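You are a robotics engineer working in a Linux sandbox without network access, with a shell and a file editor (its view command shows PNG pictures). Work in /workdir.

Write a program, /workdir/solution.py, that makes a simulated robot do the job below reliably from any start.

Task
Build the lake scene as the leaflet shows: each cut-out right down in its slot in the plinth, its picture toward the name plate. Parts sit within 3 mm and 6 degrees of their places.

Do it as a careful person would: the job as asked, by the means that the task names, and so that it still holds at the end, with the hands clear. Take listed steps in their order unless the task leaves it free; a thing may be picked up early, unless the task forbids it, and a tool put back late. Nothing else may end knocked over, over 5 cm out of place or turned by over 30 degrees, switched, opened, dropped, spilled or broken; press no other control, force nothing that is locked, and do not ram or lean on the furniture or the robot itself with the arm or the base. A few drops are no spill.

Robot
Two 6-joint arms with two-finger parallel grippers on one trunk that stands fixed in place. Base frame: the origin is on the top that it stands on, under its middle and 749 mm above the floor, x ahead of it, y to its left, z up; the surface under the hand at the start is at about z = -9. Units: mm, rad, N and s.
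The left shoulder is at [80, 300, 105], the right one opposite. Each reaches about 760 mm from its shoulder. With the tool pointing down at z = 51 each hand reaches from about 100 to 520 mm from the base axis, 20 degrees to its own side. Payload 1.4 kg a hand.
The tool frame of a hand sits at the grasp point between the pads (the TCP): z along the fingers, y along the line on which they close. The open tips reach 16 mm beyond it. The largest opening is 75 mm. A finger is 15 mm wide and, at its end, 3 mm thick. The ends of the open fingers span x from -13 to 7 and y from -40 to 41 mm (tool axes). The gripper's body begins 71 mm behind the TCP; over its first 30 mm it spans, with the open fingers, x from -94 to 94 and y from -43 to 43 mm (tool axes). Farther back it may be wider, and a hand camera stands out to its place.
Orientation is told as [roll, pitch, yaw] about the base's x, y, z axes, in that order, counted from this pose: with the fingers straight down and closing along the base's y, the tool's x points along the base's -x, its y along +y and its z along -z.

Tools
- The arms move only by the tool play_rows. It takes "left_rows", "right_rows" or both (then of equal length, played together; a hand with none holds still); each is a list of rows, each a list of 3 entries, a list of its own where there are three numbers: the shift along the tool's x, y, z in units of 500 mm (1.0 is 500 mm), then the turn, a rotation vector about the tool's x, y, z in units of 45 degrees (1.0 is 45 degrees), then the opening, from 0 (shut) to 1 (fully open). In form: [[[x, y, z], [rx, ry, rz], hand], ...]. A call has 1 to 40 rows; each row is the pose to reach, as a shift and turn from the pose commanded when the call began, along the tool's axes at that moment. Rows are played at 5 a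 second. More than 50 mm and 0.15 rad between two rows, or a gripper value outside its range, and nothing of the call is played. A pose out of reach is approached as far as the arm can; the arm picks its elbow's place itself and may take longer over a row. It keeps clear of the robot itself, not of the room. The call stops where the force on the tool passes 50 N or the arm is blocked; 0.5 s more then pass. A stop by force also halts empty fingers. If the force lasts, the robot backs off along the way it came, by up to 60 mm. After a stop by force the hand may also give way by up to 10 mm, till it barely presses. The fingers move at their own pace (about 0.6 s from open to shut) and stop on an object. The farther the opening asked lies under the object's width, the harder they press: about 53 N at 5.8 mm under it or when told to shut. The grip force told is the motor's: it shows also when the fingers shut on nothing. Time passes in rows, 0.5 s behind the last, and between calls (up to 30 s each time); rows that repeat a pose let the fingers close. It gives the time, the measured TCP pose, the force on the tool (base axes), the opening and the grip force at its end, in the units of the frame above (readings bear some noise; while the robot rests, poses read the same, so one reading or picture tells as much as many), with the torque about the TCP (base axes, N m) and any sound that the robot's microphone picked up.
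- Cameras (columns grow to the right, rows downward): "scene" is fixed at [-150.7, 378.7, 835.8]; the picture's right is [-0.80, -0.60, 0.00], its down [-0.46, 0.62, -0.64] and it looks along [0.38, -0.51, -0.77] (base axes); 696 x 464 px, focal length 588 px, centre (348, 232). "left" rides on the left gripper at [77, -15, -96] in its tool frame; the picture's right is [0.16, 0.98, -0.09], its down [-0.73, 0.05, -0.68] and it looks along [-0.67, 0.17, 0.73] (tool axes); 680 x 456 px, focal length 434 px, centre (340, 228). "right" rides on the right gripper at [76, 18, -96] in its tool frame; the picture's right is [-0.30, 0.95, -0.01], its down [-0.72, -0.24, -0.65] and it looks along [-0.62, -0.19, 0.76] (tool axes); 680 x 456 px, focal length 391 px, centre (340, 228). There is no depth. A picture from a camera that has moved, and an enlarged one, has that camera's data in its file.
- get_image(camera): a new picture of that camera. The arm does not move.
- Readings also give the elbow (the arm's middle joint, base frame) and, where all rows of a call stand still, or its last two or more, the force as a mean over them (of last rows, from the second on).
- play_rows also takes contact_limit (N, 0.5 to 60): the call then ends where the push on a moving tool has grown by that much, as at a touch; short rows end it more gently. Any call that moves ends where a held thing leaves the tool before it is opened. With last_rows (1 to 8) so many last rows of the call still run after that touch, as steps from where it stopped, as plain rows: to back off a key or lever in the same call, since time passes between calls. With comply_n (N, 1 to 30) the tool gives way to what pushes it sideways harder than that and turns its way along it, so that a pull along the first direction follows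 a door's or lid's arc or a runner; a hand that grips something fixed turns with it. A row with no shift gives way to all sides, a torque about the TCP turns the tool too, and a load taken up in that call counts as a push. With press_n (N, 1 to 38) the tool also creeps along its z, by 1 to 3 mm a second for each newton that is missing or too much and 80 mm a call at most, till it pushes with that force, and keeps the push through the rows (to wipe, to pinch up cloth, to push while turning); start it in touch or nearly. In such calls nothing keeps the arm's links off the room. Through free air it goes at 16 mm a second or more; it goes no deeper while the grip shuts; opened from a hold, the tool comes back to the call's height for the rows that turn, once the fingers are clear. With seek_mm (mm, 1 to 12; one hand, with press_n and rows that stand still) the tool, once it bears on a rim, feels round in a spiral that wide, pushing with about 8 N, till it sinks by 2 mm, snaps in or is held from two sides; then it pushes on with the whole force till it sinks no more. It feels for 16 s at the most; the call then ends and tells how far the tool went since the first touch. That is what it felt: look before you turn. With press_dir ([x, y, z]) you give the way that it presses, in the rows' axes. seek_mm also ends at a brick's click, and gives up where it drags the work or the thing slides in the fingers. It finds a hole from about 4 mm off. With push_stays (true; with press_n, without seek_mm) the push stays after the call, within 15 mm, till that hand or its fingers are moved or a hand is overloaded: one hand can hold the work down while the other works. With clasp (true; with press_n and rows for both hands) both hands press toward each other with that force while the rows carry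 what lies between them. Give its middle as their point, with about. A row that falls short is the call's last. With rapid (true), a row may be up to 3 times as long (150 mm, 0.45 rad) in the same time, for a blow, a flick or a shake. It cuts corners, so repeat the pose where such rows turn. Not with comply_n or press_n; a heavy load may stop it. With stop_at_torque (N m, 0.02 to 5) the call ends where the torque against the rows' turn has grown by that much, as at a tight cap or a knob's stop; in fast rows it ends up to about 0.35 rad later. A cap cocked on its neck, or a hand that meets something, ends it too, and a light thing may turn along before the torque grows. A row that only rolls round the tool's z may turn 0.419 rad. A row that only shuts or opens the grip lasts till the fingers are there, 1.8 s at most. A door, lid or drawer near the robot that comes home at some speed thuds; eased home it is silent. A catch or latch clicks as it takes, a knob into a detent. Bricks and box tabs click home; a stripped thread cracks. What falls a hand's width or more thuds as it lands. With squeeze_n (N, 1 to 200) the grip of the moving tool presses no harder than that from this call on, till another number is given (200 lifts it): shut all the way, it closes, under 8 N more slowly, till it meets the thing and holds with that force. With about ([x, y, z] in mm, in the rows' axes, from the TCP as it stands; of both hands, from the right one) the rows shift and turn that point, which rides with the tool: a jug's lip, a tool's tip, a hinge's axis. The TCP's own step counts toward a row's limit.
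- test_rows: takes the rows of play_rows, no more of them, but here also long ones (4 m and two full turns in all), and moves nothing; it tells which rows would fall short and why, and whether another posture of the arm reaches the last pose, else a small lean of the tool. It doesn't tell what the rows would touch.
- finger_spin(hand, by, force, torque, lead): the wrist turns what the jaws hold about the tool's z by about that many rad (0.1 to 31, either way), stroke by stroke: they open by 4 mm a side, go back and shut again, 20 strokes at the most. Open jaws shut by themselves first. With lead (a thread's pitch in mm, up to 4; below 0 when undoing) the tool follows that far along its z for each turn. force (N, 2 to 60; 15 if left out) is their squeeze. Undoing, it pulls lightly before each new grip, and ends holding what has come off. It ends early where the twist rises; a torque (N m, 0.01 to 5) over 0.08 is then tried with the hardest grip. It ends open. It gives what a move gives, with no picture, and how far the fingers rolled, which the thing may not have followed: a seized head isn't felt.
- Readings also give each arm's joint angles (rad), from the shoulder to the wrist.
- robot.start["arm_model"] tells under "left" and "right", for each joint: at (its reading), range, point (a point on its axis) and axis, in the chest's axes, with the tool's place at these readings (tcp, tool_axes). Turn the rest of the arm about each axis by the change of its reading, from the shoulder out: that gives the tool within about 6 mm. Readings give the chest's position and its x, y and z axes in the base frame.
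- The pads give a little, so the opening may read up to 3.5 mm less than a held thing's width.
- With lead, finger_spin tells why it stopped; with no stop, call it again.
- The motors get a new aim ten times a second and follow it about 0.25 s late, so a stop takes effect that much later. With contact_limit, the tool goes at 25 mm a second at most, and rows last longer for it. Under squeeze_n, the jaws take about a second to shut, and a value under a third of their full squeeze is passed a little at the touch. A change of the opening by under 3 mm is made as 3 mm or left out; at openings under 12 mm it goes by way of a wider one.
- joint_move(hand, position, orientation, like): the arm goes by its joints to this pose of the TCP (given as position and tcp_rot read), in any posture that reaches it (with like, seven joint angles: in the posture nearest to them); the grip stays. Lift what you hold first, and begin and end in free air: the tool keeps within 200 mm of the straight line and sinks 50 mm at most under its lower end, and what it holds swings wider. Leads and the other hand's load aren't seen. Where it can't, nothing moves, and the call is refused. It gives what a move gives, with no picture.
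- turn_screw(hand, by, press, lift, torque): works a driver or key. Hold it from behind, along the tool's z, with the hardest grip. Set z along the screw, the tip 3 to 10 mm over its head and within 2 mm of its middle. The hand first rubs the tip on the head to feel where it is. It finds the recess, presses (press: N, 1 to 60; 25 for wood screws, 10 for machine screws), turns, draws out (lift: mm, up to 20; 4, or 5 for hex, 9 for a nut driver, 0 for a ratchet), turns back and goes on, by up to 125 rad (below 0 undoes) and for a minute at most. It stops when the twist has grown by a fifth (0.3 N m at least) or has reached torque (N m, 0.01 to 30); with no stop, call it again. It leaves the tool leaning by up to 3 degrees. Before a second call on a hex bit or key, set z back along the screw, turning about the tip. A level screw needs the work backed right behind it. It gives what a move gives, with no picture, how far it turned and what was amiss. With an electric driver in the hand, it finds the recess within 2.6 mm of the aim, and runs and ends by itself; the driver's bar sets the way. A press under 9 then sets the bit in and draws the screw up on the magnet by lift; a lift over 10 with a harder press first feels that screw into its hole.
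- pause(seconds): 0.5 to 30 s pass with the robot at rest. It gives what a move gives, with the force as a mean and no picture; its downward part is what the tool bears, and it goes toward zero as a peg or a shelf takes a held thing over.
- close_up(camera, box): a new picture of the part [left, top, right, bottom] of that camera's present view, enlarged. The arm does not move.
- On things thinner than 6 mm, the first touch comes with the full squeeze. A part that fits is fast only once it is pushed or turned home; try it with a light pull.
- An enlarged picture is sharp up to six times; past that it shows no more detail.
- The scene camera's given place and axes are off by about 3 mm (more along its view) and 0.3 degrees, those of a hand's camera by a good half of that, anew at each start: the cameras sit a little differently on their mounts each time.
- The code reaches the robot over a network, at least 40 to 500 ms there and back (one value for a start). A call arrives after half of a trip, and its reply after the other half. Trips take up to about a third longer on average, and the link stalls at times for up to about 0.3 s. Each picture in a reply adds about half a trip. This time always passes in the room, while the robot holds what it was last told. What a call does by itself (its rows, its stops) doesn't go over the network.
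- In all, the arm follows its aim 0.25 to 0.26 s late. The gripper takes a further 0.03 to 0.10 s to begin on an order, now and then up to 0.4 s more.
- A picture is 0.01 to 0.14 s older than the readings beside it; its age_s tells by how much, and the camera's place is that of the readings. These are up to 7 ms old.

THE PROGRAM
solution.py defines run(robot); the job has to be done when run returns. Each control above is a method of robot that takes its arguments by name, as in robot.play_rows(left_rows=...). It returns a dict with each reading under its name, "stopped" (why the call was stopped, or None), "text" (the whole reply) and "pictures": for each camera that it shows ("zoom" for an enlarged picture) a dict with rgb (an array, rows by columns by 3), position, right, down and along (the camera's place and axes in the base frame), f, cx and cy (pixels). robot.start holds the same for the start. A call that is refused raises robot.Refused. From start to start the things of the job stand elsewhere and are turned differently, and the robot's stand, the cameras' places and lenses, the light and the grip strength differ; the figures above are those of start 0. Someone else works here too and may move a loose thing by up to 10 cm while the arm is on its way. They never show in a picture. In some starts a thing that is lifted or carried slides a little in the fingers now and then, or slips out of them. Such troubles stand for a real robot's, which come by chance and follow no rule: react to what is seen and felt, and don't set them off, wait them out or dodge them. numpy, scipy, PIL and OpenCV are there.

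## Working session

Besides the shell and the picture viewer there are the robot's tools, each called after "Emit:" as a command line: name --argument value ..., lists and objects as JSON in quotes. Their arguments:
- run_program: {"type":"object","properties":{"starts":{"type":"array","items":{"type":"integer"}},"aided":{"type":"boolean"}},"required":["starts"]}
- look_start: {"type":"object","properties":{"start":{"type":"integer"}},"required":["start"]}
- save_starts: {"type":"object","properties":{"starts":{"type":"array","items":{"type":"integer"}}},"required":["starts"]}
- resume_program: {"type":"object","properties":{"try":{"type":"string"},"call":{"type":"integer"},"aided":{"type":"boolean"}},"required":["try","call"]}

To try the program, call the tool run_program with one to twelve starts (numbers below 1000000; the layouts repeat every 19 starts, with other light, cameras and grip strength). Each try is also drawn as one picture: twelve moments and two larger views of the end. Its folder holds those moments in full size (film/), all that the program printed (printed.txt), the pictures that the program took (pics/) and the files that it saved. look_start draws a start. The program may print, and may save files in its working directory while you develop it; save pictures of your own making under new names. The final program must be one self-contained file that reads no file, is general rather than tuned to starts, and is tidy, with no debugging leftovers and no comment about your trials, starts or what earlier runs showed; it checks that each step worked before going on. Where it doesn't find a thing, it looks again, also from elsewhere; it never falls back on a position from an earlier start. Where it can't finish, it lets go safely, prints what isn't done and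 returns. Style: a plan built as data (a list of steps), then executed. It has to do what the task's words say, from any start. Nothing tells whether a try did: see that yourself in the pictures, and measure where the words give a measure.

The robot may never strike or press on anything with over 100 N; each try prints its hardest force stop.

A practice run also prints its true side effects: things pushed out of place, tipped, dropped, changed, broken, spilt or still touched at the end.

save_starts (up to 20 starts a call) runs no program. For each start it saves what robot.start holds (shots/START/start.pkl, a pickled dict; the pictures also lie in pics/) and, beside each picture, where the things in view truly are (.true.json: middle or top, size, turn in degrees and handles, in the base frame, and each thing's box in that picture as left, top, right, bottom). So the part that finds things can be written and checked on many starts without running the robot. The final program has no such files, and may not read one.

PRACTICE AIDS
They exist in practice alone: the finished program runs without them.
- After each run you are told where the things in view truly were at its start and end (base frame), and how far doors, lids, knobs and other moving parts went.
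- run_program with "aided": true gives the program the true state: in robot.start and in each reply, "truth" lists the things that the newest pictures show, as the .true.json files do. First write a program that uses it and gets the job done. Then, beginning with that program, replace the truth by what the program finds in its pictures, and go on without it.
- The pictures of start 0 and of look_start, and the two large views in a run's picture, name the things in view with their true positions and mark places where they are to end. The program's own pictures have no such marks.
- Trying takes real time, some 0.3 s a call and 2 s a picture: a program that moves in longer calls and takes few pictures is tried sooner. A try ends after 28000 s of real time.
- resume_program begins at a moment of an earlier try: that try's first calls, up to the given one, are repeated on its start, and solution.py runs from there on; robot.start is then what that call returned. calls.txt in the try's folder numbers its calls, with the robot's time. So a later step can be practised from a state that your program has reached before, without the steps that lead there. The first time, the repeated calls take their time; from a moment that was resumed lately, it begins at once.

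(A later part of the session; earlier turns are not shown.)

```bash
cd /workdir && ls && wc -l p/*.py solution.py && cat mk.sh && cat p/h_job.py
```

```text
_all.py
an0.py
an1.py
an2.py
an3.py
an4.py
cal.pkl
dev.py
ed.py
lg.sh
mk.sh
mont.py
p
pics
rect.py
runs
shots
sl.py
slips.py
sm.py
solution.py
src
start0
t_a.py
t_find.py
t_leaf.py
t_res.py
t_route.py
t_rr.py
trc.py
wd.py
   108 p/a_geo.py
   131 p/b_things.py
   329 p/c_vis.py
   155 p/d_find.py
   210 p/e_plan.py
    62 p/f_arms.py
   118 p/g_job.py
   238 p/h_job.py
  1447 solution.py
  2798 total
#!/bin/bash
# mk.sh [final]
cd /workdir
if [ "$1" = final ]; then for f in p/[a-z]_*.py; do cat $f; echo; done | grep -v '#DBG' | sed -e :a -e '/^\n*$/{$d;N;ba' -e '}' > solution.py
else (for f in p/[a-z]_*.py; do cat $f; echo; done; cat src/dbg.py) > solution.py; fi
python3 -c "import ast;ast.parse(open('solution.py').read())"; wc -l solution.py

# ---------------------------------------------------------------- the job

GOALS = {card: Seat("plinth", x, y, 1) for card, (x, y, _) in zip(SHAPES, SLOTS["plinth"])}
# Where a tab is tried, along and across its slot; there is a new look before each group.
SEARCH = [[(0, 0), (0, 0)], [(0, 1.3), (0, -1.3), (3, 0), (-3, 0)],
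          [(0, 0), (3, 1), (-3, -1), (3, -1), (-3, 1)], [(0, 2.5), (0, -2.5), (6, 0), (-6, 0)]]


class Builder(Pilot):
    def raise_hands(self):
        for hand in SIDE:
            q = self.arms.q
            self.arms.follow(hand, np.linspace(q[hand], q[hand] - (0, 28 * DEG, 0, 0, 0, 0), 30))
            self.arms.opening[hand] = 0
            self.arms.follow(hand, np.linspace(q[hand], PARKED[hand], 60))

    def find_plinth(self):
        def find(middle, aside, share):
            if self.face_down_on(middle, aside):
                self.look("plinth")
                reading = find_holder(self.world, self.view, "plinth")
                return reading.shows("plinth", share) and reading.world

        for hand, y in (("right", -50), ("right", -170), ("left", 70), ("left", 190), ("left", -50)):
            self.use(hand)
            rough = find((285, y), (-25, 130), 0.65)
            fine = rough and find(rough["plinth"][:2], (-130, 0), 0.78)
            if fine:
                self.world = fine
                return
        raise Trouble("the plinth was not found")

    def get_bearings(self):
        """Looks over the work until a picture shows both the plinth and the racks; seeks what is not in its place."""
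        before = self.world.copy()
        for plinth_in_place in self.overviews(240):
            reading = self.reading
            if not plinth_in_place:
                reading = best_of([reading, find_holder(self.world, self.view, "plinth")])
            if not reading.shows("board", 0.6):
                reading = find_holder(reading.world, self.view, "board")
            if reading.shows("plinth", 0.62) and reading.shows("board", 0.52):
                self.world = reading.world
                return
            self.world = before.copy()
        raise Trouble("the %s hand's camera does not find the plinth and the racks" % self.hand)

    def read_racks(self):
        """Finds which card stands in which slot of the racks, and which way round."""
        scores, margins = {}, {}
        for hand in sorted(SIDE, key=lambda hand: hand != self.hand):
            if hand != self.hand:
                self.use(hand)
                self.get_bearings()
            slots = unsure = [slot for slot in SLOTS["board"] if slot[0] * SIDE[hand] < 0]
            pictures = 0
            for inward, y, z in ((110, -140, 260), (110, 130, 270), (-110, -140, 230), (0, -190, 230),
                                 (0, 100, 260), (150, -170, 200), (-90, 110, 260)):
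                board, s = self.world.holder_pose("board"), self.world.scale
                targets = np.array([(x + k * tab / 2, y, 50) for x, y, tab in unsure for k in (-1, 0, 1)])
                if not self.face(apply(board, s * targets), (board @ (SIDE[hand] * (inward - 235 * s), y, z, 1))[:3]):
                    continue
                if not self.look("board", 0.3):
                    self.get_bearings()
                    continue
                for _ in range(2):
                    new = rack_evidence(self.world, self.view, slots)
                    total = scores | {key: scores.get(key, 0) + score for key, score in new.items()}
                    seats, margins = best_seating(total)
                    if seats == self.world.seats:
                        break
                    self.world.seats = {}
                    for card, seat in seats.items():
                        self.world.stand(card, seat)
                scores, pictures = total, pictures + 1
                sure = {(seat.x, seat.y) for card, seat in seats.items() if margins[card] > 10 and pictures > 1}
                unsure = [slot for slot in slots if slot[:2] not in sure]
                if not unsure:
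                    break
        if len(margins) < len(SHAPES) or min(margins.values()) < 3:
            raise Trouble("the cut-outs in the racks could not be told apart")

    def opening_at(self, tool, card):
        """As wide an opening as there is room for beside the card."""
        return NARROW + np.clip(2 * (room(self.world, tool, gripper_balls(NARROW, 8), ignore=card) - 4), 0, 12)

    def check_hold(self, card):
        width = self.arms.width(self.hand)
        if width > 3.5 or width < 0.5 and not self.reading.shows(card, 0.6, least=8):
            raise Trouble("the %s is not between the fingers" % card)

    def grip(self, card, grasp):
        """Shuts the fingers on a standing card, which sets it upright."""
        def aim(tool, level):
            """The tool's pose in line with the card, which may lean, at this share of its height."""
            x, y = (nudge(self.world[card]) @ (0, 0, level * self.world.scale * SHAPES[card].height, 1))[:2]
            return self.world.seat_pose(seat) @ shift(x, y) @ tool

        seat = self.world.seats[card]
        above = ways_off(self.world, self.hand, card, seat, grasp[None])[0]
        self.arms.opening[self.hand] = self.opening_at(aim(grasp, 0), card) + 2
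        self.approach(seat.holder, lambda: aim(above, 1))
        self.settle(aim(above, 1), (1.2, 2.5))
        self.line(aim(grasp, 0.8), 5, contact_limit=25)
        self.watch(seat.holder)
        self.settle(aim(grasp, 0))
        self.arms.set_opening(self.hand, 0)
        self.world.assume(card, self.world[card] * (1, 0, 1, 0, 1, 0),
                          np.where([1, 0, 1, 0, 1, 0], self.world.spread(card), PLAY_IN_SLOT))
        self.watch(seat.holder)
        self.check_hold(card)

    def release(self, card, grasp):
        """Opens the fingers and draws them off the standing card."""
        seat = self.world.seats[card]
        aside = (inv(self.world.seat_pose(seat)) @ self.tool())[1, 3]
        self.arms.set_opening(self.hand, self.opening_at(self.tool(), card))
        above = ways_off(self.world, self.hand, card, seat, grasp[None])[0]
        self.line(self.world.seat_pose(seat) @ shift(y=aside) @ above, 6)

    def pick(self, card, grasp):
        holder = self.world.seats[card].holder
        self.grip(card, grasp)
        self.world.take(self.hand, card, self.arms.q[self.hand])
        self.line(shift(z=HOVER) @ self.tool(), 4)
        self.world.doubt(holder, [1, 1, 0.5 * DEG])
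        self.watch(holder)
        self.check_hold(card)

    def place(self, card, seat):
        def aim(height, x=0, y=0):
            return self.world.seat_pose(seat) @ shift(x, y, height) @ lean @ inv(self.world.grip(self.hand))

        def height():
            return (inv(self.world.seat_pose(seat)) @ self.tool() @ self.world.grip(self.hand))[2, 3]

        def enters(x, y):
            self.settle(aim(rim + 3, x, y))
            self.line(aim(rim - 4.5, x, y), 2, learn=0)
            if height() < rim - 1.2:
                self.line(aim(-3.5), 3, learn=0)
                if height() < 2.5:
                    return True
            self.line(aim(rim + 6, x, y), 5, learn=0)
            return False

        rim = self.world.scale * TAB_DEPTH
        lean = lean_for_room(self.world, seat, inv(self.world.grip(self.hand)))
        self.approach(seat.holder, lambda: aim(HOVER))
        for offsets in SEARCH:
            self.settle(aim(rim + 6), (1.5, 3))
            self.watch(seat.holder)
            self.check_hold(card)
            entered = any(enters(x, y) for x, y in offsets)
            self.world.doubt(seat.holder, [1.5, 1.5, 0.7 * DEG])
            if entered:
                self.line(aim(-0.5), 4, learn=0)
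                grasp = inv(self.world.grip(self.hand))
                self.world.stand(card, seat)
                return self.release(card, grasp)
        raise Trouble("the %s does not enter the slot" % card)

    def is_down(self, card):
        """Looks at the card from before its face. Tells whether it stands right down in its slot."""
        corners, doubts = self.world.scale * SHAPES[card].tab_corners, 0
        for eye in ((0, -140, 220), (-80, -100, 210), (80, -100, 210), (0, -60, 260), (0, 110, 260)):
            seat = self.world.seat_pose(self.world.seats[card])
            if doubts < 3 and self.face(apply(seat, self.world.scale * EDGES[card][::7, 0]), (seat @ (*eye, 1))[:3]):
                self.world.assume(card, 0, HALF_SEATED)
                if not self.look(self.world.seats[card].holder):
                    self.get_bearings()
                    continue
                lifted = (apply(nudge(self.world[card]), corners) - corners)[:, 2].max()
                if self.reading.shows(card, 0.5, least=15) and lifted < 2.2:
                    self.world.assume(card, self.world[card] * (1, 1, 0, 1, 0, 0), PLAY_IN_SLOT / 2)
                    return True
                doubts += 1
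        return False

    def put(self, card):
        """Brings the card into its slot, by way of other slots where one grip does not do."""
        setbacks, missed, attempt = [], [], None
        for _ in range(20):
            try:
                if attempt:
                    setbacks.append(attempt)
                    self.back_off()
                    self.get_bearings()
                transfer = find_route(self.world, card, GOALS[card], setbacks, missed)
                if transfer is None or len(setbacks) > 5:
                    break
                self.use(transfer.hand)
                attempt = self.world.seats.get(card, transfer.target), transfer.hand, transfer.grasp
                if card in self.world.seats:
                    missed = []
                    self.pick(card, transfer.grasp)
                else:
                    missed.append(transfer.target)
                    self.place(card, transfer.target)
                    if self.is_down(card) and transfer.target == GOALS[card]:
                        return
                attempt = None
            except Trouble as trouble:
                print("%s: %s" % (card, trouble))
                if self.card_in_hand() and self.arms.width(self.hand) < 0.3:
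                    raise Trouble("the %s has slipped out" % card)
        raise Trouble("the %s could not be brought into its slot" % card)

    def straighten(self, card):
        """A tall card can tip over in its slot by so much that its middle is out of place."""
        middle = self.world.scale * np.array([[0, 0, (SHAPES[card].height - TAB_DEPTH) / 2]])
        for limit in (2.4, 2.6, 2.9):
            if not self.is_down(card):
                self.put(card)
            if norm(apply(nudge(self.world[card]), middle) - middle) < limit:
                return
            transfer = find_route(self.world, card, GOALS[card])
            if transfer:
                self.use(transfer.hand)
                self.grip(card, transfer.grasp)
                self.release(card, transfer.grasp)
        raise Trouble("the %s keeps leaning" % card)

    def withdraw(self):
        self.use(None)


PLAN = ([("raise_hands",), ("find_plinth",), ("get_bearings",), ("read_racks",)]
        + [("put", card) for card in SHAPES]
        + [("straighten", card) for card in ("pine", "maple", "mountain", "sky")]
        + [("withdraw",)])


def run(robot):
    builder = Builder(robot)
    for step, *arguments in PLAN:
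        getattr(builder, step)(*arguments)
```

```bash
cd /workdir && cat p/g_job.py p/f_arms.py
```

```text
# ---------------------------------------------------------------- hand and eye together

class Pilot:
    """Keeps the estimate up to date and steers the hands by it. One hand works while the other is parked."""

    def __init__(self, robot):
        self.arms, self.world = Arms(robot), World()
        self.lens = {hand: View(hand, robot.start["pictures"][hand], self.arms.mount[hand], 0) for hand in SIDE}
        self.hand = None       # the one that is not parked
        self.view = None       # its last picture
        self.reading = None    # and what was read from that

    def use(self, hand):
        if self.hand not in (None, hand):
            self.travel(self.path_to(PARKED[self.hand]))
        self.hand = hand

    def tool(self):
        return self.world.tool(self.hand, self.arms.q[self.hand])

    def card_in_hand(self):
        return self.world.held[self.hand][0] if self.hand in self.world.held else None

    def look(self, holder, share=0.5):
        """Takes a picture and learns from it, unless it shows that the holder is not in its place."""
        self.view = self.arms.view(self.hand)
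        self.world.advance(self.view)
        if holder not in self.world.holders:
            return False
        self.reading = interpret(self.world, self.view)
        if holder in self.reading.doubtful(share, least=12):
            return False
        self.world = self.reading.world
        return True

    def watch(self, holder):
        if not self.look(holder):
            raise Trouble("the %s is not where it was" % holder)

    def balls(self):
        balls = gripper_balls(max(self.arms.opening[self.hand], 2), 18)
        if self.card_in_hand():
            return np.vstack([balls, card_balls(self.world, self.card_in_hand(), self.world.grip(self.hand))])
        return balls

    def path_to(self, q):
        if spare_range(q) < -OVERREACH:
            return None
        return find_path(self.world, self.hand, self.arms.q[self.hand], q, self.balls())

    def travel(self, path):
        if path is None:
            raise Trouble("no free way for the %s hand" % self.hand)
        self.arms.follow(self.hand, path)

    def approach(self, holder, aim):
        """Goes to the pose that aim() gives, with a look shortly before it gets there."""
        path = self.path_to(self.world.readings(self.hand, aim()))
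        if path is not None:
            places = forward(self.hand, path)[:, :3, 3]
            far = np.flatnonzero(norm(places - places[-1], axis=1) > 45)
            if len(far) > 1:
                self.travel(path[:far[-1] + 1])
                self.watch(holder)
                path = self.path_to(self.world.readings(self.hand, aim()))
        self.travel(path)
        self.watch(holder)

    def line(self, target, stride, learn=0.6, **options):
        here = self.world.tool(self.hand, self.arms.rest[self.hand])
        way = offset(inv(here) @ target)
        count = 1 + int(max(norm(way[:3]), 150 * norm(way[3:])) / stride)
        path = self.world.readings(self.hand, np.array([here @ nudge(way * (k + 1) / count) for k in range(count)]))
        if spare_range(path).min() < -OVERREACH:
            raise Trouble("out of the %s arm's reach" % self.hand)
        self.arms.play(self.hand, path, learn, **options)

    def settle(self, target, tolerance=(0.8, 1.6)):
        """Brings the fingers, or the held card's tab, to the target: so near across the card and along it."""
        points = np.array([(-30, 0, 0), (30, 0, 0), (0, 0, 30.0)])
        if self.card_in_hand():
            points = apply(self.world.grip(self.hand), SHAPES[self.card_in_hand()].tab_corners)
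        for _ in range(4):
            self.line(target, 6)
            if self.tool()[2, 3] > target[2, 3] + 1.5 and self.arms.push_from_below(self.hand) > 15:
                raise Trouble("the %s hand rests on something" % self.hand)
            miss = apply(inv(target) @ self.tool(), points) - points
            if abs(miss[:, 1]).max() < tolerance[0] and norm(miss[:, ::2], axis=1).max() < tolerance[1]:
                break

    def face(self, targets, eye):
        """Turns the camera to the targets from near the place eye. Tells whether the arm could."""
        for q in viewpoints(self.world, self.lens[self.hand], targets, eye)[:3]:
            path = self.path_to(q)
            if path is not None:
                self.travel(path)
                return True
        return False

    def face_down_on(self, middle, aside, width=110):
        area = np.array([(x, y, 25) for x in (-110, 0, 110) for y in np.linspace(-width, width, 5)])
        return self.face(area + (*middle, 0), np.add(middle, np.multiply(aside, (1, SIDE[self.hand]))).tolist() + [355])

    def overviews(self, width):
        """Pictures of the plinth and so far to both sides of it, from one place after another."""
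        for aside in ((-130, 0), (-25, 130), (-110, 110), (-150, -70)):
            if self.face_down_on(self.world["plinth"][:2], aside, width):
                yield self.look("plinth", 0.68)

    def back_off(self):
        """Takes the hand up out of the work, with the card that it may hold."""
        if not self.card_in_hand() and self.arms.opening[self.hand] < NARROW:
            self.arms.set_opening(self.hand, NARROW)
        rises = shift(z=np.arange(0, 120, 4)) @ self.tool()
        rises = rises[np.minimum.accumulate(spare_range(self.world.readings(self.hand, rises))) > -OVERREACH]
        if len(rises):
            self.line(rises[np.minimum(room(self.world, rises, self.balls()), 12).argmax()], 6)

# ---------------------------------------------------------------- moving and looking

class Trouble(Exception):
    """A step did not go as planned."""


class Arms:
    """Moves the arms by their joint readings and takes pictures."""

    def __init__(self, robot):
        self.robot, self.reply = robot, robot.start
        self.opening = {hand: self.width(hand) for hand in SIDE}
        self.q = {hand: joints(hand, read_pose(self.reply, hand)) for hand in SIDE}
        self.rest = dict(self.q)    # where the present command would bring a free arm to rest
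        self.mount = {hand: inv(read_pose(self.reply, hand)) @ camera_pose(self.reply["pictures"][hand])
                      for hand in SIDE}

    def width(self, hand):
        return self.reply[hand + "_width"]

    def push_from_below(self, hand):
        return self.reply[hand + "_wrist_force"][2]

    def play(self, hand, path, learn=1.0, **options):
        """Plays one row for each set of joint readings.

        The share learn of the miss at the end is made up for in later moves; the rest is scatter or a touch."""
        steps = [offset(T) for T in inv(forward(hand, self.rest[hand])) @ forward(hand, path)]
        rows = [[(step[:3] / 500).tolist(), (step[3:] / (45 * DEG)).tolist(), min(self.opening[hand] / 75, 1)]
                for step in steps]
        try:
            self.reply = self.robot.play_rows(**{hand + "_rows": rows}, **options)
        except self.robot.Refused as refusal:
            raise Trouble("a move was refused: %s" % refusal) from None
        self.q[hand] = joints(hand, read_pose(self.reply, hand))
        self.rest[hand] = path[-1] + (1 if self.reply["stopped"] else learn) * (self.q[hand] - path[-1])
        if self.reply["stopped"]:
            raise Trouble(self.reply["stopped"])

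    def follow(self, hand, path, stride=40.0):
        """Follows a closely spaced path, at most stride mm a row and slower toward its ends."""
        marks = apply(forward(hand, path), np.vstack([np.zeros(3), np.eye(3)]))
        moved = norm(np.diff(marks[:, 0], axis=0), axis=1)
        turned = norm(np.diff(marks[:, 1:] - marks[:, :1], axis=0), axis=(1, 2)) / np.sqrt(2)
        gone = np.r_[0, np.cumsum(np.maximum(moved, 320 * turned))]
        pace = np.minimum(stride, 8 + 0.5 * np.minimum(gone, gone[-1] - gone))
        count = np.r_[0, np.cumsum(np.diff(gone) / np.minimum(pace[1:], pace[:-1]))]
        ticks = np.linspace(0, count[-1], int(count[-1]) + 2)[1:]
        rows = np.transpose([np.interp(ticks, count, angles) for angles in np.transpose(path)])
        for part in np.array_split(rows, 1 + len(rows) // 22):
            self.play(hand, part)

    def set_opening(self, hand, opening):
        self.opening[hand] = opening
        self.play(hand, [self.rest[hand]] * 3, learn=0)

    def view(self, hand):
        picture = self.robot.get_image(camera=hand)["pictures"][hand]
        view = View(hand, picture, self.mount[hand], self.width(hand))
        self.q[hand] = view.q
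        return view
```

Emit:
run_program --starts '[47,49,50,52,53,55,56,57,58,59,61,62]' --aided true

```text
start 47: the program ran to its end; ended at 549 s after 353 calls; force stops 0; side effects: none; picture: runs/020_start47/film.png
truly, at the start (base frame, mm): slotted plinth middle [310.0, 8.0, 16.0], turned -88.0 degrees; sky cut-out middle [392.0, -245.0, 70.0], turned -90.0 degrees; mountain cut-out middle [343.0, -246.0, 54.0], turned 90.0 degrees; hill cut-out middle [388.0, 217.0, 37.0], turned 90.0 degrees; maple cut-out middle [343.0, 169.0, 58.0], turned -90.0 degrees; pine cut-out middle [341.0, 265.0, 54.0], turned 90.0 degrees; lake cut-out middle [294.0, 216.0, 24.0], turned 90.0 degrees; swan cut-out middle [246.0, 261.0, 32.0], turned -90.0 degrees; reed cut-out middle [296.0, -295.0, 32.0], turned 90.0 degrees; tent cut-out middle [247.0, 172.0, 28.0], turned 90.0 degrees; lake scene work board middle [318.0, -15.0, 5.0], turned -90.0 degrees; lake scene leaflet middle [585.0, -10.0, 117.0], turned -97.0 degrees; label feeder middle [163.0, -705.0, 31.0], turned -90.0 degrees
truly, at the end (base frame, mm): slotted plinth middle [310.0, 8.0, 16.0], turned -88.0 degrees; sky cut-out middle [371.0, 10.0, 82.0], turned -88.0 degrees; mountain cut-out middle [351.0, 9.0, 66.0], turned -88.0 degrees; hill cut-out middle [331.0, 8.0, 49.0], turned -88.0 degrees; maple cut-out middle [308.0, 65.0, 70.0], turned -88.0 degrees; pine cut-out middle [314.0, -55.0, 66.0], turned -88.0 degrees; lake cut-out middle [289.0, 7.0, 36.0], turned -88.0 degrees; boat cut-out middle [268.0, 27.0, 54.0], turned -88.0 degrees; reed cut-out middle [246.0, 67.0, 44.0], turned -88.0 degrees; tent cut-out middle [250.0, -53.0, 39.0], turned -88.0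 degrees; label feeder middle [163.0, -705.0, 31.0], turned -90.0 degrees

start 49: the program ran to its end; ended at 600 s after 410 calls; force stops 0; side effects: none; picture: runs/020_start49/film.png
truly, at the start (base frame, mm): slotted plinth middle [287.0, -22.0, 13.0], turned -81.0 degrees; sky cut-out middle [388.0, -284.0, 68.0], turned -88.0 degrees; mountain cut-out middle [342.0, -286.0, 52.0], turned 92.0 degrees; hill cut-out middle [376.0, 182.0, 35.0], turned 92.0 degrees; maple cut-out middle [331.0, 133.0, 57.0], turned -88.0 degrees; pine cut-out middle [327.0, 230.0, 52.0], turned 92.0 degrees; lake cut-out middle [281.0, 179.0, 22.0], turned 92.0 degrees; boat cut-out middle [246.0, -244.0, 40.0], turned 92.0 degrees; reed cut-out middle [296.0, -337.0, 30.0], turned 92.0 degrees; tent cut-out middle [235.0, 133.0, 25.0], turned 92.0 degrees; lake scene work board middle [312.0, -53.0, 3.0], turned -88.0 degrees; gold mist bottle middle [175.0, -477.0, 61.0], turned -74.0 degrees; lake scene leaflet middle [559.0, 27.0, 116.0], turned -83.0 degrees
truly, at the end (base frame, mm): slotted plinth middle [287.0, -22.0, 13.0], turned -81.0 degrees; sky cut-out middle [345.0, -13.0, 80.0], turned -81.0 degrees; mountain cut-out middle [328.0, -16.0, 64.0], turned -81.0 degrees; hill cut-out middle [307.0, -20.0, 47.0], turned -81.0 degrees; maple cut-out middle [278.0, 35.0, 68.0], turned -81.0 degrees; pine cut-out middle [297.0, -85.0, 64.0], turned -81.0 degrees; lake cut-out middle [266.0, -25.0, 34.0], turned -81.0 degrees; boat cut-out middle [243.0, -9.0, 52.0], turned -81.0 degrees; swan cut-out middle [250.0, -55.0, 42.0], turned -81.0 degrees; reed cut-out middle [215.0, 28.0, 42.0], turned -81.0 degrees; tent cut-out middle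 [234.0, -91.0, 37.0], turned -82.0 degrees; gold mist bottle middle [175.0, -477.0, 61.0], turned -74.0 degrees

start 50: the program ran to its end; ended at 571 s after 323 calls; force stops 0; side effects: none; picture: runs/020_start50/film.png
truly, at the start (base frame, mm): slotted plinth middle [276.0, 27.0, 12.0], turned 149.0 degrees; sky cut-out middle [389.0, -202.0, 65.0], turned -89.0 degrees; mountain cut-out middle [379.0, 243.0, 49.0], turned -89.0 degrees; hill cut-out middle [342.0, -203.0, 33.0], turned -89.0 degrees; maple cut-out middle [335.0, 197.0, 54.0], turned -89.0 degrees; pine cut-out middle [332.0, 290.0, 49.0], turned 91.0 degrees; lake cut-out middle [288.0, 241.0, 21.0], turned 91.0 degrees; swan cut-out middle [241.0, 284.0, 28.0], turned -89.0 degrees; reed cut-out middle [297.0, -251.0, 29.0], turned 91.0 degrees; tent cut-out middle [243.0, 198.0, 24.0], turned 91.0 degrees; glue bottle middle [411.0, 475.0, 79.0], turned -22.0 degrees; lake scene leaflet middle [579.0, 70.0, 133.0], turned -83.0 degrees; lake scene work board middle [315.0, 19.0, 2.0], turned -89.0 degrees; gold mist bottle middle [630.0, -262.0, 61.0], turned -134.0 degrees
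truly, at the end (base frame, mm): slotted plinth middle [276.0, 27.0, 12.0], turned 149.0 degrees; sky cut-out middle [245.0, -24.0, 76.0], turned 149.0 degrees; mountain cut-out middle [255.0, -7.0, 61.0], turned 149.0 degrees; hill cut-out middle [265.0, 10.0, 45.0], turned 149.0 degrees; maple cut-out middle [323.0, -2.0, 65.0], turned 148.0 degrees; pine cut-out middle [224.0, 58.0, 61.0], turned 149.0 degrees; lake cut-out middle [286.0, 44.0, 32.0], turned 149.0 degrees; boat cut-out middle [312.0, 51.0, 49.0], turned 149.0 degrees; swan cut-out middle [274.0, 74.0, 40.0], turned 149.0 degrees; reed cut-out middle [357.0, 48.0, 40.0], turned 148.0 degrees; tent cut-out middle [258.0, 107.0, 35.0], turned 149.0 degrees; label middle [121.0, -675.0, 67.0], turned -89.0 degrees; glue bottle middle [411.0, 475.0, 79.0], turned -22.0 degrees; label feeder middle [169.0, -674.0, 29.0], turned -89.0 degrees

start 52: the program ran to its end; ended at 287 s after 184 calls; force stops 0; side effects: none; picture: runs/020_start52/film.png
truly, at the start (base frame, mm): slotted plinth middle [313.0, -43.0, 19.0], turned -92.0 degrees; sky cut-out middle [384.0, -246.0, 71.0], turned -89.0 degrees; mountain cut-out middle [337.0, -247.0, 56.0], turned 91.0 degrees; hill cut-out middle [375.0, 195.0, 40.0], turned 91.0 degrees; maple cut-out middle [332.0, 149.0, 60.0], turned -89.0 degrees; pine cut-out middle [329.0, 241.0, 56.0], turned 91.0 degrees; lake cut-out middle [285.0, 193.0, 28.0], turned 91.0 degrees; boat cut-out middle [246.0, -206.0, 45.0], turned 91.0 degrees; swan cut-out middle [239.0, 236.0, 35.0], turned -89.0 degrees; reed cut-out middle [293.0, -295.0, 35.0], turned 91.0 degrees; tent cut-out middle [240.0, 150.0, 31.0], turned 91.0 degrees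; mat cleaner bottle middle [503.0, 191.0, 68.0], turned 51.0 degrees; lake scene leaflet middle [570.0, -119.0, 133.0], turned -84.0 degrees; lake scene work board middle [311.0, -27.0, 9.0], turned -89.0 degrees
truly, at the end (base frame, mm): slotted plinth middle [313.0, -43.0, 19.0], turned -92.0 degrees; sky cut-out middle [373.0, -46.0, 82.0], turned -92.0 degrees; mountain cut-out middle [353.0, -44.0, 67.0], turned -92.0 degrees; hill cut-out middle [333.0, -44.0, 51.0], turned -92.0 degrees; maple cut-out middle [316.0, 11.0, 71.0], turned -92.0 degrees; pine cut-out middle [311.0, -104.0, 67.0], turned -92.0 degrees; lake cut-out middle [282.0, 158.0, 22.0], turned 71.0 degrees; boat cut-out middle [246.0, -206.0, 45.0], turned 91.0 degrees; swan cut-out middle [239.0, 236.0, 35.0], turned -89.0 degrees; reed cut-out middle [293.0, -295.0, 35.0], turned 91.0 degrees; tent cut-out middle [240.0, 150.0, 31.0], turned 91.0 degrees; lake scene work board middle [311.0, -27.0, 9.0], turned -89.0 degrees; mat cleaner bottle middle [503.0, 191.0, 68.0], turned 51.0 degrees; gold mist bottle middle [261.0, -494.0, 68.0], turned 135.0 degrees; lake scene leaflet middle [570.0, -119.0, 133.0], turned -84.0 degrees

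start 53: the program ran to its end; ended at 541 s after 351 calls; force stops 0; side effects: none; picture: runs/020_start53/film.png
truly, at the start (base frame, mm): slotted plinth middle [265.0, -23.0, 16.0], turned 2.0 degrees; sky cut-out middle [359.0, -255.0, 68.0], turned -95.0 degrees; mountain cut-out middle [393.0, 186.0, 53.0], turned -95.0 degrees; hill cut-out middle [312.0, -251.0, 37.0], turned -95.0 degrees; maple cut-out middle [346.0, 144.0, 57.0], turned -95.0 degrees; pine cut-out middle [352.0, 236.0, 52.0], turned 85.0 degrees; lake cut-out middle [303.0, 193.0, 24.0], turned 85.0 degrees; boat cut-out middle [225.0, -202.0, 41.0], turned 85.0 degrees; swan cut-out middle [261.0, 240.0, 32.0], turned -95.0 degrees; reed cut-out middle [263.0, -294.0, 32.0], turned 85.0 degrees; mat cleaner bottle middle [354.0, 376.0, 64.0], turned 112.0 degrees; glue bottle middle [394.0, -523.0, 82.0], turned -171.0 degrees; lake scene leaflet middle [545.0, -99.0, 128.0], turned -101.0 degrees; brush pot middle [229.0, 453.0, 42.0], turned 150.0 degrees; lake scene work board middle [307.0, -29.0, 6.0], turned -95.0 degrees
truly, at the end (base frame, mm): slotted plinth middle [265.0, -23.0, 16.0], turned 1.0 degrees; sky cut-out middle [263.0, 36.0, 79.0], turned 1.0 degrees; mountain cut-out middle [264.0, 15.0, 64.0], turned 1.0 degrees; hill cut-out middle [264.0, -3.0, 48.0], turned 2.0 degrees; maple cut-out middle [210.0, -25.0, 68.0], turned 1.0 degrees; pine cut-out middle [325.0, -22.0, 64.0], turned 1.0 degrees; lake cut-out middle [265.0, -43.0, 36.0], turned 1.0 degrees; boat cut-out middle [247.0, -63.0, 53.0], turned 2.0 degrees; swan cut-out middle [291.0, -62.0, 43.0], turned 2.0 degrees; reed cut-out middle [208.0, -84.0, 43.0], turned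 2.0 degrees; tent cut-out middle [323.0, -81.0, 39.0], turned 2.0 degrees; brush pot middle [229.0, 453.0, 42.0], turned 150.0 degrees; glue bottle middle [394.0, -523.0, 82.0], turned -171.0 degrees; mat cleaner bottle middle [354.0, 376.0, 64.0], turned 112.0 degrees; label middle [45.0, -700.0, 70.0], turned -95.0 degrees; label feeder middle [93.0, -704.0, 32.0], turned -95.0 degrees

start 55: the program ran to its end; ended at 582 s after 355 calls; force stops 0; side effects: none; picture: runs/020_start55/film.png
truly, at the start (base frame, mm): slotted plinth middle [284.0, -36.0, 16.0], turned 130.0 degrees; sky cut-out middle [351.0, -281.0, 71.0], turned -93.0 degrees; mountain cut-out middle [375.0, 186.0, 55.0], turned -93.0 degrees; hill cut-out middle [301.0, -279.0, 38.0], turned -93.0 degrees; maple cut-out middle [326.0, 141.0, 60.0], turned -93.0 degrees; pine cut-out middle [330.0, 239.0, 55.0], turned 87.0 degrees; lake cut-out middle [280.0, 192.0, 25.0], turned 87.0 degrees; boat cut-out middle [208.0, -229.0, 43.0], turned 87.0 degrees; swan cut-out middle [235.0, 240.0, 33.0], turned -93.0 degrees; reed cut-out middle [251.0, -326.0, 33.0], turned 87.0 degrees; tent cut-out middle [229.0, 150.0, 28.0], turned 87.0 degrees; glue bottle middle [353.0, -485.0, 81.0], turned 6.0 degrees; lake scene work board middle [291.0, -44.0, 6.0], turned -93.0 degrees; lake scene leaflet middle [555.0, 14.0, 120.0], turned -89.0 degrees
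truly, at the end (base frame, mm): slotted plinth middle [284.0, -35.0, 16.0], turned 130.0 degrees; sky cut-out middle [235.0, -75.0, 83.0], turned 130.0 degrees; mountain cut-out middle [252.0, -62.0, 67.0], turned 130.0 degrees; hill cut-out middle [268.0, -48.0, 50.0], turned 130.0 degrees; maple cut-out middle [321.0, -80.0, 72.0], turned 129.0 degrees; pine cut-out middle [243.0, 13.0, 67.0], turned 130.0 degrees; lake cut-out middle [300.0, -22.0, 37.0], turned 130.0 degrees; boat cut-out middle [329.0, -24.0, 55.0], turned 130.0 degrees; swan cut-out middle [299.0, 12.0, 45.0], turned 129.0 degrees; reed cut-out middle [372.0, -43.0, 45.0], turned 130.0 degrees; tent cut-out middle [294.0, 51.0, 40.0], turned 130.0 degrees; glue bottle middle [353.0, -485.0, 81.0], turned 6.0 degrees; label middle [46.0, -721.0, 69.0], turned -93.0 degrees; label feeder middle [94.0, -724.0, 31.0], turned -93.0 degrees

start 56: the program ran to its end; ended at 557 s after 366 calls; force stops 0; side effects: none; picture: runs/020_start56/film.png
truly, at the start (base frame, mm): slotted plinth middle [287.0, -48.0, 16.0], turned 172.0 degrees; sky cut-out middle [381.0, -269.0, 70.0], turned -88.0 degrees; mountain cut-out middle [332.0, -271.0, 54.0], turned 92.0 degrees; hill cut-out middle [361.0, 191.0, 38.0], turned 92.0 degrees; maple cut-out middle [318.0, 142.0, 59.0], turned -88.0 degrees; lake cut-out middle [267.0, 187.0, 25.0], turned 92.0 degrees; boat cut-out middle [236.0, -230.0, 42.0], turned 92.0 degrees; swan cut-out middle [219.0, 231.0, 32.0], turned -88.0 degrees; reed cut-out middle [287.0, -321.0, 33.0], turned 92.0 degrees; tent cut-out middle [222.0, 141.0, 28.0], turned 92.0 degrees; brush pot middle [534.0, -452.0, 42.0], turned 63.0 degrees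; lake scene leaflet middle [541.0, -95.0, 117.0], turned -92.0 degrees; glue bottle middle [224.0, -532.0, 82.0], turned 40.0 degrees; lake scene work board middle [300.0, -42.0, 6.0], turned -88.0 degrees
truly, at the end (base frame, mm): slotted plinth middle [287.0, -48.0, 16.0], turned 172.0 degrees; sky cut-out middle [279.0, -109.0, 82.0], turned 172.0 degrees; mountain cut-out middle [281.0, -88.0, 66.0], turned 172.0 degrees; hill cut-out middle [283.0, -68.0, 49.0], turned 172.0 degrees; maple cut-out middle [343.0, -56.0, 70.0], turned 172.0 degrees; pine cut-out middle [225.0, -39.0, 66.0], turned 171.0 degrees; lake cut-out middle [289.0, -27.0, 36.0], turned 172.0 degrees; boat cut-out middle [312.0, -10.0, 54.0], turned 172.0 degrees; swan cut-out middle [266.0, -3.0, 44.0], turned 172.0 degrees; reed cut-out middle [355.0, 5.0, 44.0], turned 172.0 degrees; tent cut-out middle [236.0, 22.0, 40.0], turned 172.0 degrees; glue bottle middle [224.0, -532.0, 82.0], turned 40.0 degrees; label feeder middle [167.0, -737.0, 32.0], turned -88.0 degrees; brush pot middle [534.0, -452.0, 42.0], turned 63.0 degrees

start 57: the program ran to its end; ended at 598 s after 327 calls; force stops 0; side effects: none; picture: runs/020_start57/film.png
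truly, at the start (base frame, mm): slotted plinth middle [229.0, -66.0, 12.0], turned -27.0 degrees; sky cut-out middle [351.0, -268.0, 63.0], turned -85.0 degrees; mountain cut-out middle [305.0, -272.0, 49.0], turned 95.0 degrees; hill cut-out middle [309.0, 167.0, 33.0], turned 95.0 degrees; maple cut-out middle [270.0, 119.0, 53.0], turned -85.0 degrees; pine cut-out middle [260.0, 210.0, 48.0], turned 95.0 degrees; lake cut-out middle [220.0, 159.0, 20.0], turned 95.0 degrees; boat cut-out middle [212.0, -239.0, 37.0], turned 95.0 degrees; swan cut-out middle [171.0, 198.0, 28.0], turned -85.0 degrees; reed cut-out middle [265.0, -323.0, 28.0], turned 95.0 degrees; tent cut-out middle [179.0, 113.0, 23.0], turned 95.0 degrees; lake scene leaflet middle [535.0, -71.0, 121.0], turned -78.0 degrees; lake scene work board middle [262.0, -57.0, 2.0], turned -85.0 degrees
truly, at the end (base frame, mm): slotted plinth middle [229.0, -66.0, 12.0], turned -27.0 degrees; sky cut-out middle [257.0, -14.0, 75.0], turned -27.0 degrees; mountain cut-out middle [247.0, -31.0, 60.0], turned -27.0 degrees; hill cut-out middle [238.0, -49.0, 44.0], turned -27.0 degrees; maple cut-out middle [181.0, -41.0, 64.0], turned -27.0 degrees; pine cut-out middle [282.0, -93.0, 60.0], turned -27.0 degrees; lake cut-out middle [221.0, -84.0, 32.0], turned -27.0 degrees; boat cut-out middle [195.0, -92.0, 49.0], turned -27.0 degrees; swan cut-out middle [234.0, -112.0, 39.0], turned -27.0 degrees; reed cut-out middle [152.0, -92.0, 39.0], turned -27.0 degrees; tent cut-out middle [252.0, -144.0, 35.0], turned -27.0 degrees; label middle [120.0, -763.0, 67.0], turned -85.0 degrees; label feeder middle [168.0, -758.0, 29.0], turned -85.0 degrees

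start 58: the program ran to its end; ended at 575 s after 345 calls; force stops 0; side effects: none; picture: runs/020_start58/film.png
truly, at the start (base frame, mm): slotted plinth middle [297.0, 17.0, 18.0], turned -95.0 degrees; sky cut-out middle [366.0, -218.0, 70.0], turned -91.0 degrees; mountain cut-out middle [318.0, -218.0, 55.0], turned 89.0 degrees; hill cut-out middle [372.0, 229.0, 38.0], turned 89.0 degrees; maple cut-out middle [327.0, 184.0, 59.0], turned -91.0 degrees; pine cut-out middle [327.0, 277.0, 54.0], turned 89.0 degrees; lake cut-out middle [281.0, 230.0, 26.0], turned 89.0 degrees; boat cut-out middle [228.0, -173.0, 43.0], turned 89.0 degrees; swan cut-out middle [236.0, 275.0, 33.0], turned -91.0 degrees; reed cut-out middle [272.0, -264.0, 34.0], turned 89.0 degrees; tent cut-out middle [234.0, 188.0, 29.0], turned 89.0 degrees; gold mist bottle middle [307.0, -457.0, 66.0], turned 40.0 degrees; lake scene leaflet middle [548.0, 57.0, 119.0], turned -97.0 degrees; lake scene work board middle [300.0, 6.0, 8.0], turned -91.0 degrees
truly, at the end (base frame, mm): slotted plinth middle [297.0, 17.0, 18.0], turned -95.0 degrees; sky cut-out middle [357.0, 12.0, 81.0], turned -95.0 degrees; mountain cut-out middle [337.0, 13.0, 66.0], turned -95.0 degrees; hill cut-out middle [317.0, 15.0, 50.0], turned -95.0 degrees; maple cut-out middle [302.0, 72.0, 70.0], turned -95.0 degrees; pine cut-out middle [292.0, -44.0, 66.0], turned -95.0 degrees; gold mist bottle middle [307.0, -457.0, 66.0], turned 40.0 degrees

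start 59: the program ran to its end; ended at 733 s after 445 calls; force stops 0; side effects: none; picture: runs/020_start59/film.png
truly, at the start (base frame, mm): slotted plinth middle [328.0, -79.0, 15.0], turned 89.0 degrees; sky cut-out middle [413.0, -300.0, 69.0], turned -86.0 degrees; mountain cut-out middle [364.0, -303.0, 54.0], turned 94.0 degrees; hill cut-out middle [379.0, 166.0, 37.0], turned 94.0 degrees; maple cut-out middle [338.0, 116.0, 58.0], turned -86.0 degrees; pine cut-out middle [328.0, 213.0, 53.0], turned 94.0 degrees; lake cut-out middle [284.0, 160.0, 24.0], turned 94.0 degrees; boat cut-out middle [265.0, -265.0, 42.0], turned 94.0 degrees; swan cut-out middle [233.0, 202.0, 31.0], turned -86.0 degrees; reed cut-out middle [319.0, -356.0, 32.0], turned 94.0 degrees; tent cut-out middle [240.0, 112.0, 27.0], turned 94.0 degrees; lake scene work board middle [324.0, -72.0, 4.0], turned -86.0 degrees; lake scene leaflet middle [596.0, -91.0, 124.0], turned -77.0 degrees; mat cleaner bottle middle [631.0, 259.0, 62.0], turned -17.0 degrees
truly, at the end (base frame, mm): slotted plinth middle [328.0, -79.0, 15.0], turned 89.0 degrees; sky cut-out middle [265.0, -77.0, 81.0], turned 89.0 degrees; mountain cut-out middle [289.0, -78.0, 65.0], turned 89.0 degrees; hill cut-out middle [307.0, -79.0, 49.0], turned 89.0 degrees; maple cut-out middle [327.0, -137.0, 70.0], turned 89.0 degrees; pine cut-out middle [329.0, -16.0, 65.0], turned 89.0 degrees; lake cut-out middle [349.0, -79.0, 35.0], turned 89.0 degrees; boat cut-out middle [369.0, -100.0, 54.0], turned 89.0 degrees; swan cut-out middle [370.0, -53.0, 44.0], turned 89.0 degrees; reed cut-out middle [390.0, -142.0, 44.0], turned 89.0 degrees; tent cut-out middle [392.0, -21.0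, 39.0], turned 89.0 degrees; label middle [164.0, -774.0, 68.0], turned -86.0 degrees; label feeder middle [212.0, -771.0, 30.0], turned -86.0 degrees

start 61: the program ran to its end; ended at 532 s after 355 calls; force stops 0; side effects: none; picture: runs/020_start61/film.png
truly, at the start (base frame, mm): slotted plinth middle [240.0, -26.0, 20.0], turned -50.0 degrees; sky cut-out middle [336.0, -291.0, 75.0], turned -97.0 degrees; mountain cut-out middle [287.0, -285.0, 59.0], turned 83.0 degrees; hill cut-out middle [390.0, 175.0, 42.0], turned 83.0 degrees; maple cut-out middle [338.0, 133.0, 63.0], turned -97.0 degrees; pine cut-out middle [348.0, 230.0, 58.0], turned 84.0 degrees; lake cut-out middle [294.0, 186.0, 28.0], turned 83.0 degrees; boat cut-out middle [197.0, -230.0, 47.0], turned 83.0 degrees; swan cut-out middle [252.0, 238.0, 36.0], turned -97.0 degrees; reed cut-out middle [234.0, -329.0, 37.0], turned 83.0 degrees; tent cut-out middle [242.0, 147.0, 32.0], turned 83.0 degrees; brush pot middle [564.0, 357.0, 45.0], turned -95.0 degrees; lake scene work board middle [291.0, -50.0, 9.0], turned -97.0 degrees; lake scene leaflet middle [558.0, 2.0, 136.0], turned -103.0 degrees
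truly, at the end (base frame, mm): slotted plinth middle [241.0, -26.0, 20.0], turned -49.0 degrees; sky cut-out middle [289.0, 15.0, 87.0], turned -49.0 degrees; mountain cut-out middle [273.0, 2.0, 71.0], turned -49.0 degrees; hill cut-out middle [257.0, -12.0, 53.0], turned -49.0 degrees; maple cut-out middle [204.0, 18.0, 75.0], turned -49.0 degrees; pine cut-out middle [285.0, -73.0, 71.0], turned -49.0 degrees; lake cut-out middle [225.0, -40.0, 40.0], turned -49.0 degrees; boat cut-out middle [196.0, -38.0, 59.0], turned -49.0 degrees; reed cut-out middle [153.0, -20.0, 49.0], turned -49.0 degrees

start 62: the program ran to its end; ended at 520 s after 326 calls; force stops 0; side effects: none; picture: runs/020_start62/film.png
truly, at the start (base frame, mm): slotted plinth middle [271.0, -109.0, 17.0], turned 171.0 degrees; sky cut-out middle [368.0, -327.0, 72.0], turned -95.0 degrees; mountain cut-out middle [410.0, 140.0, 56.0], turned -95.0 degrees; hill cut-out middle [319.0, -323.0, 39.0], turned -95.0 degrees; maple cut-out middle [359.0, 96.0, 60.0], turned -95.0 degrees; pine cut-out middle [366.0, 193.0, 55.0], turned 85.0 degrees; lake cut-out middle [314.0, 149.0, 26.0], turned 85.0 degrees; boat cut-out middle [228.0, -269.0, 44.0], turned 85.0 degrees; swan cut-out middle [271.0, 199.0, 34.0], turned -95.0 degrees; reed cut-out middle [266.0, -368.0, 34.0], turned 85.0 degrees; tent cut-out middle [262.0, 108.0, 29.0], turned 85.0 degrees; lake scene work board middle [316.0, -87.0, 6.0], turned -95.0 degrees; lake scene leaflet middle [586.0, -81.0, 136.0], turned -100.0 degrees
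truly, at the end (base frame, mm): slotted plinth middle [271.0, -109.0, 17.0], turned 171.0 degrees; sky cut-out middle [260.0, -171.0, 84.0], turned 171.0 degrees; mountain cut-out middle [263.0, -150.0, 68.0], turned 171.0 degrees; hill cut-out middle [267.0, -129.0, 51.0], turned 171.0 degrees; maple cut-out middle [328.0, -119.0, 72.0], turned 171.0 degrees; pine cut-out middle [207.0, -99.0, 68.0], turned 171.0 degrees; lake cut-out middle [274.0, -88.0, 38.0], turned 171.0 degrees; boat cut-out middle [297.0, -71.0, 56.0], turned 171.0 degrees; swan cut-out middle [251.0, -63.0, 46.0], turned 171.0 degrees; reed cut-out middle [342.0, -57.0, 46.0], turned 171.0 degrees; tent cut-out middle [222.0, -37.0, 41.0], turned 171.0 degrees; label feeder middle [95.0, -760.0, 32.0], turned -95.0 degrees
```

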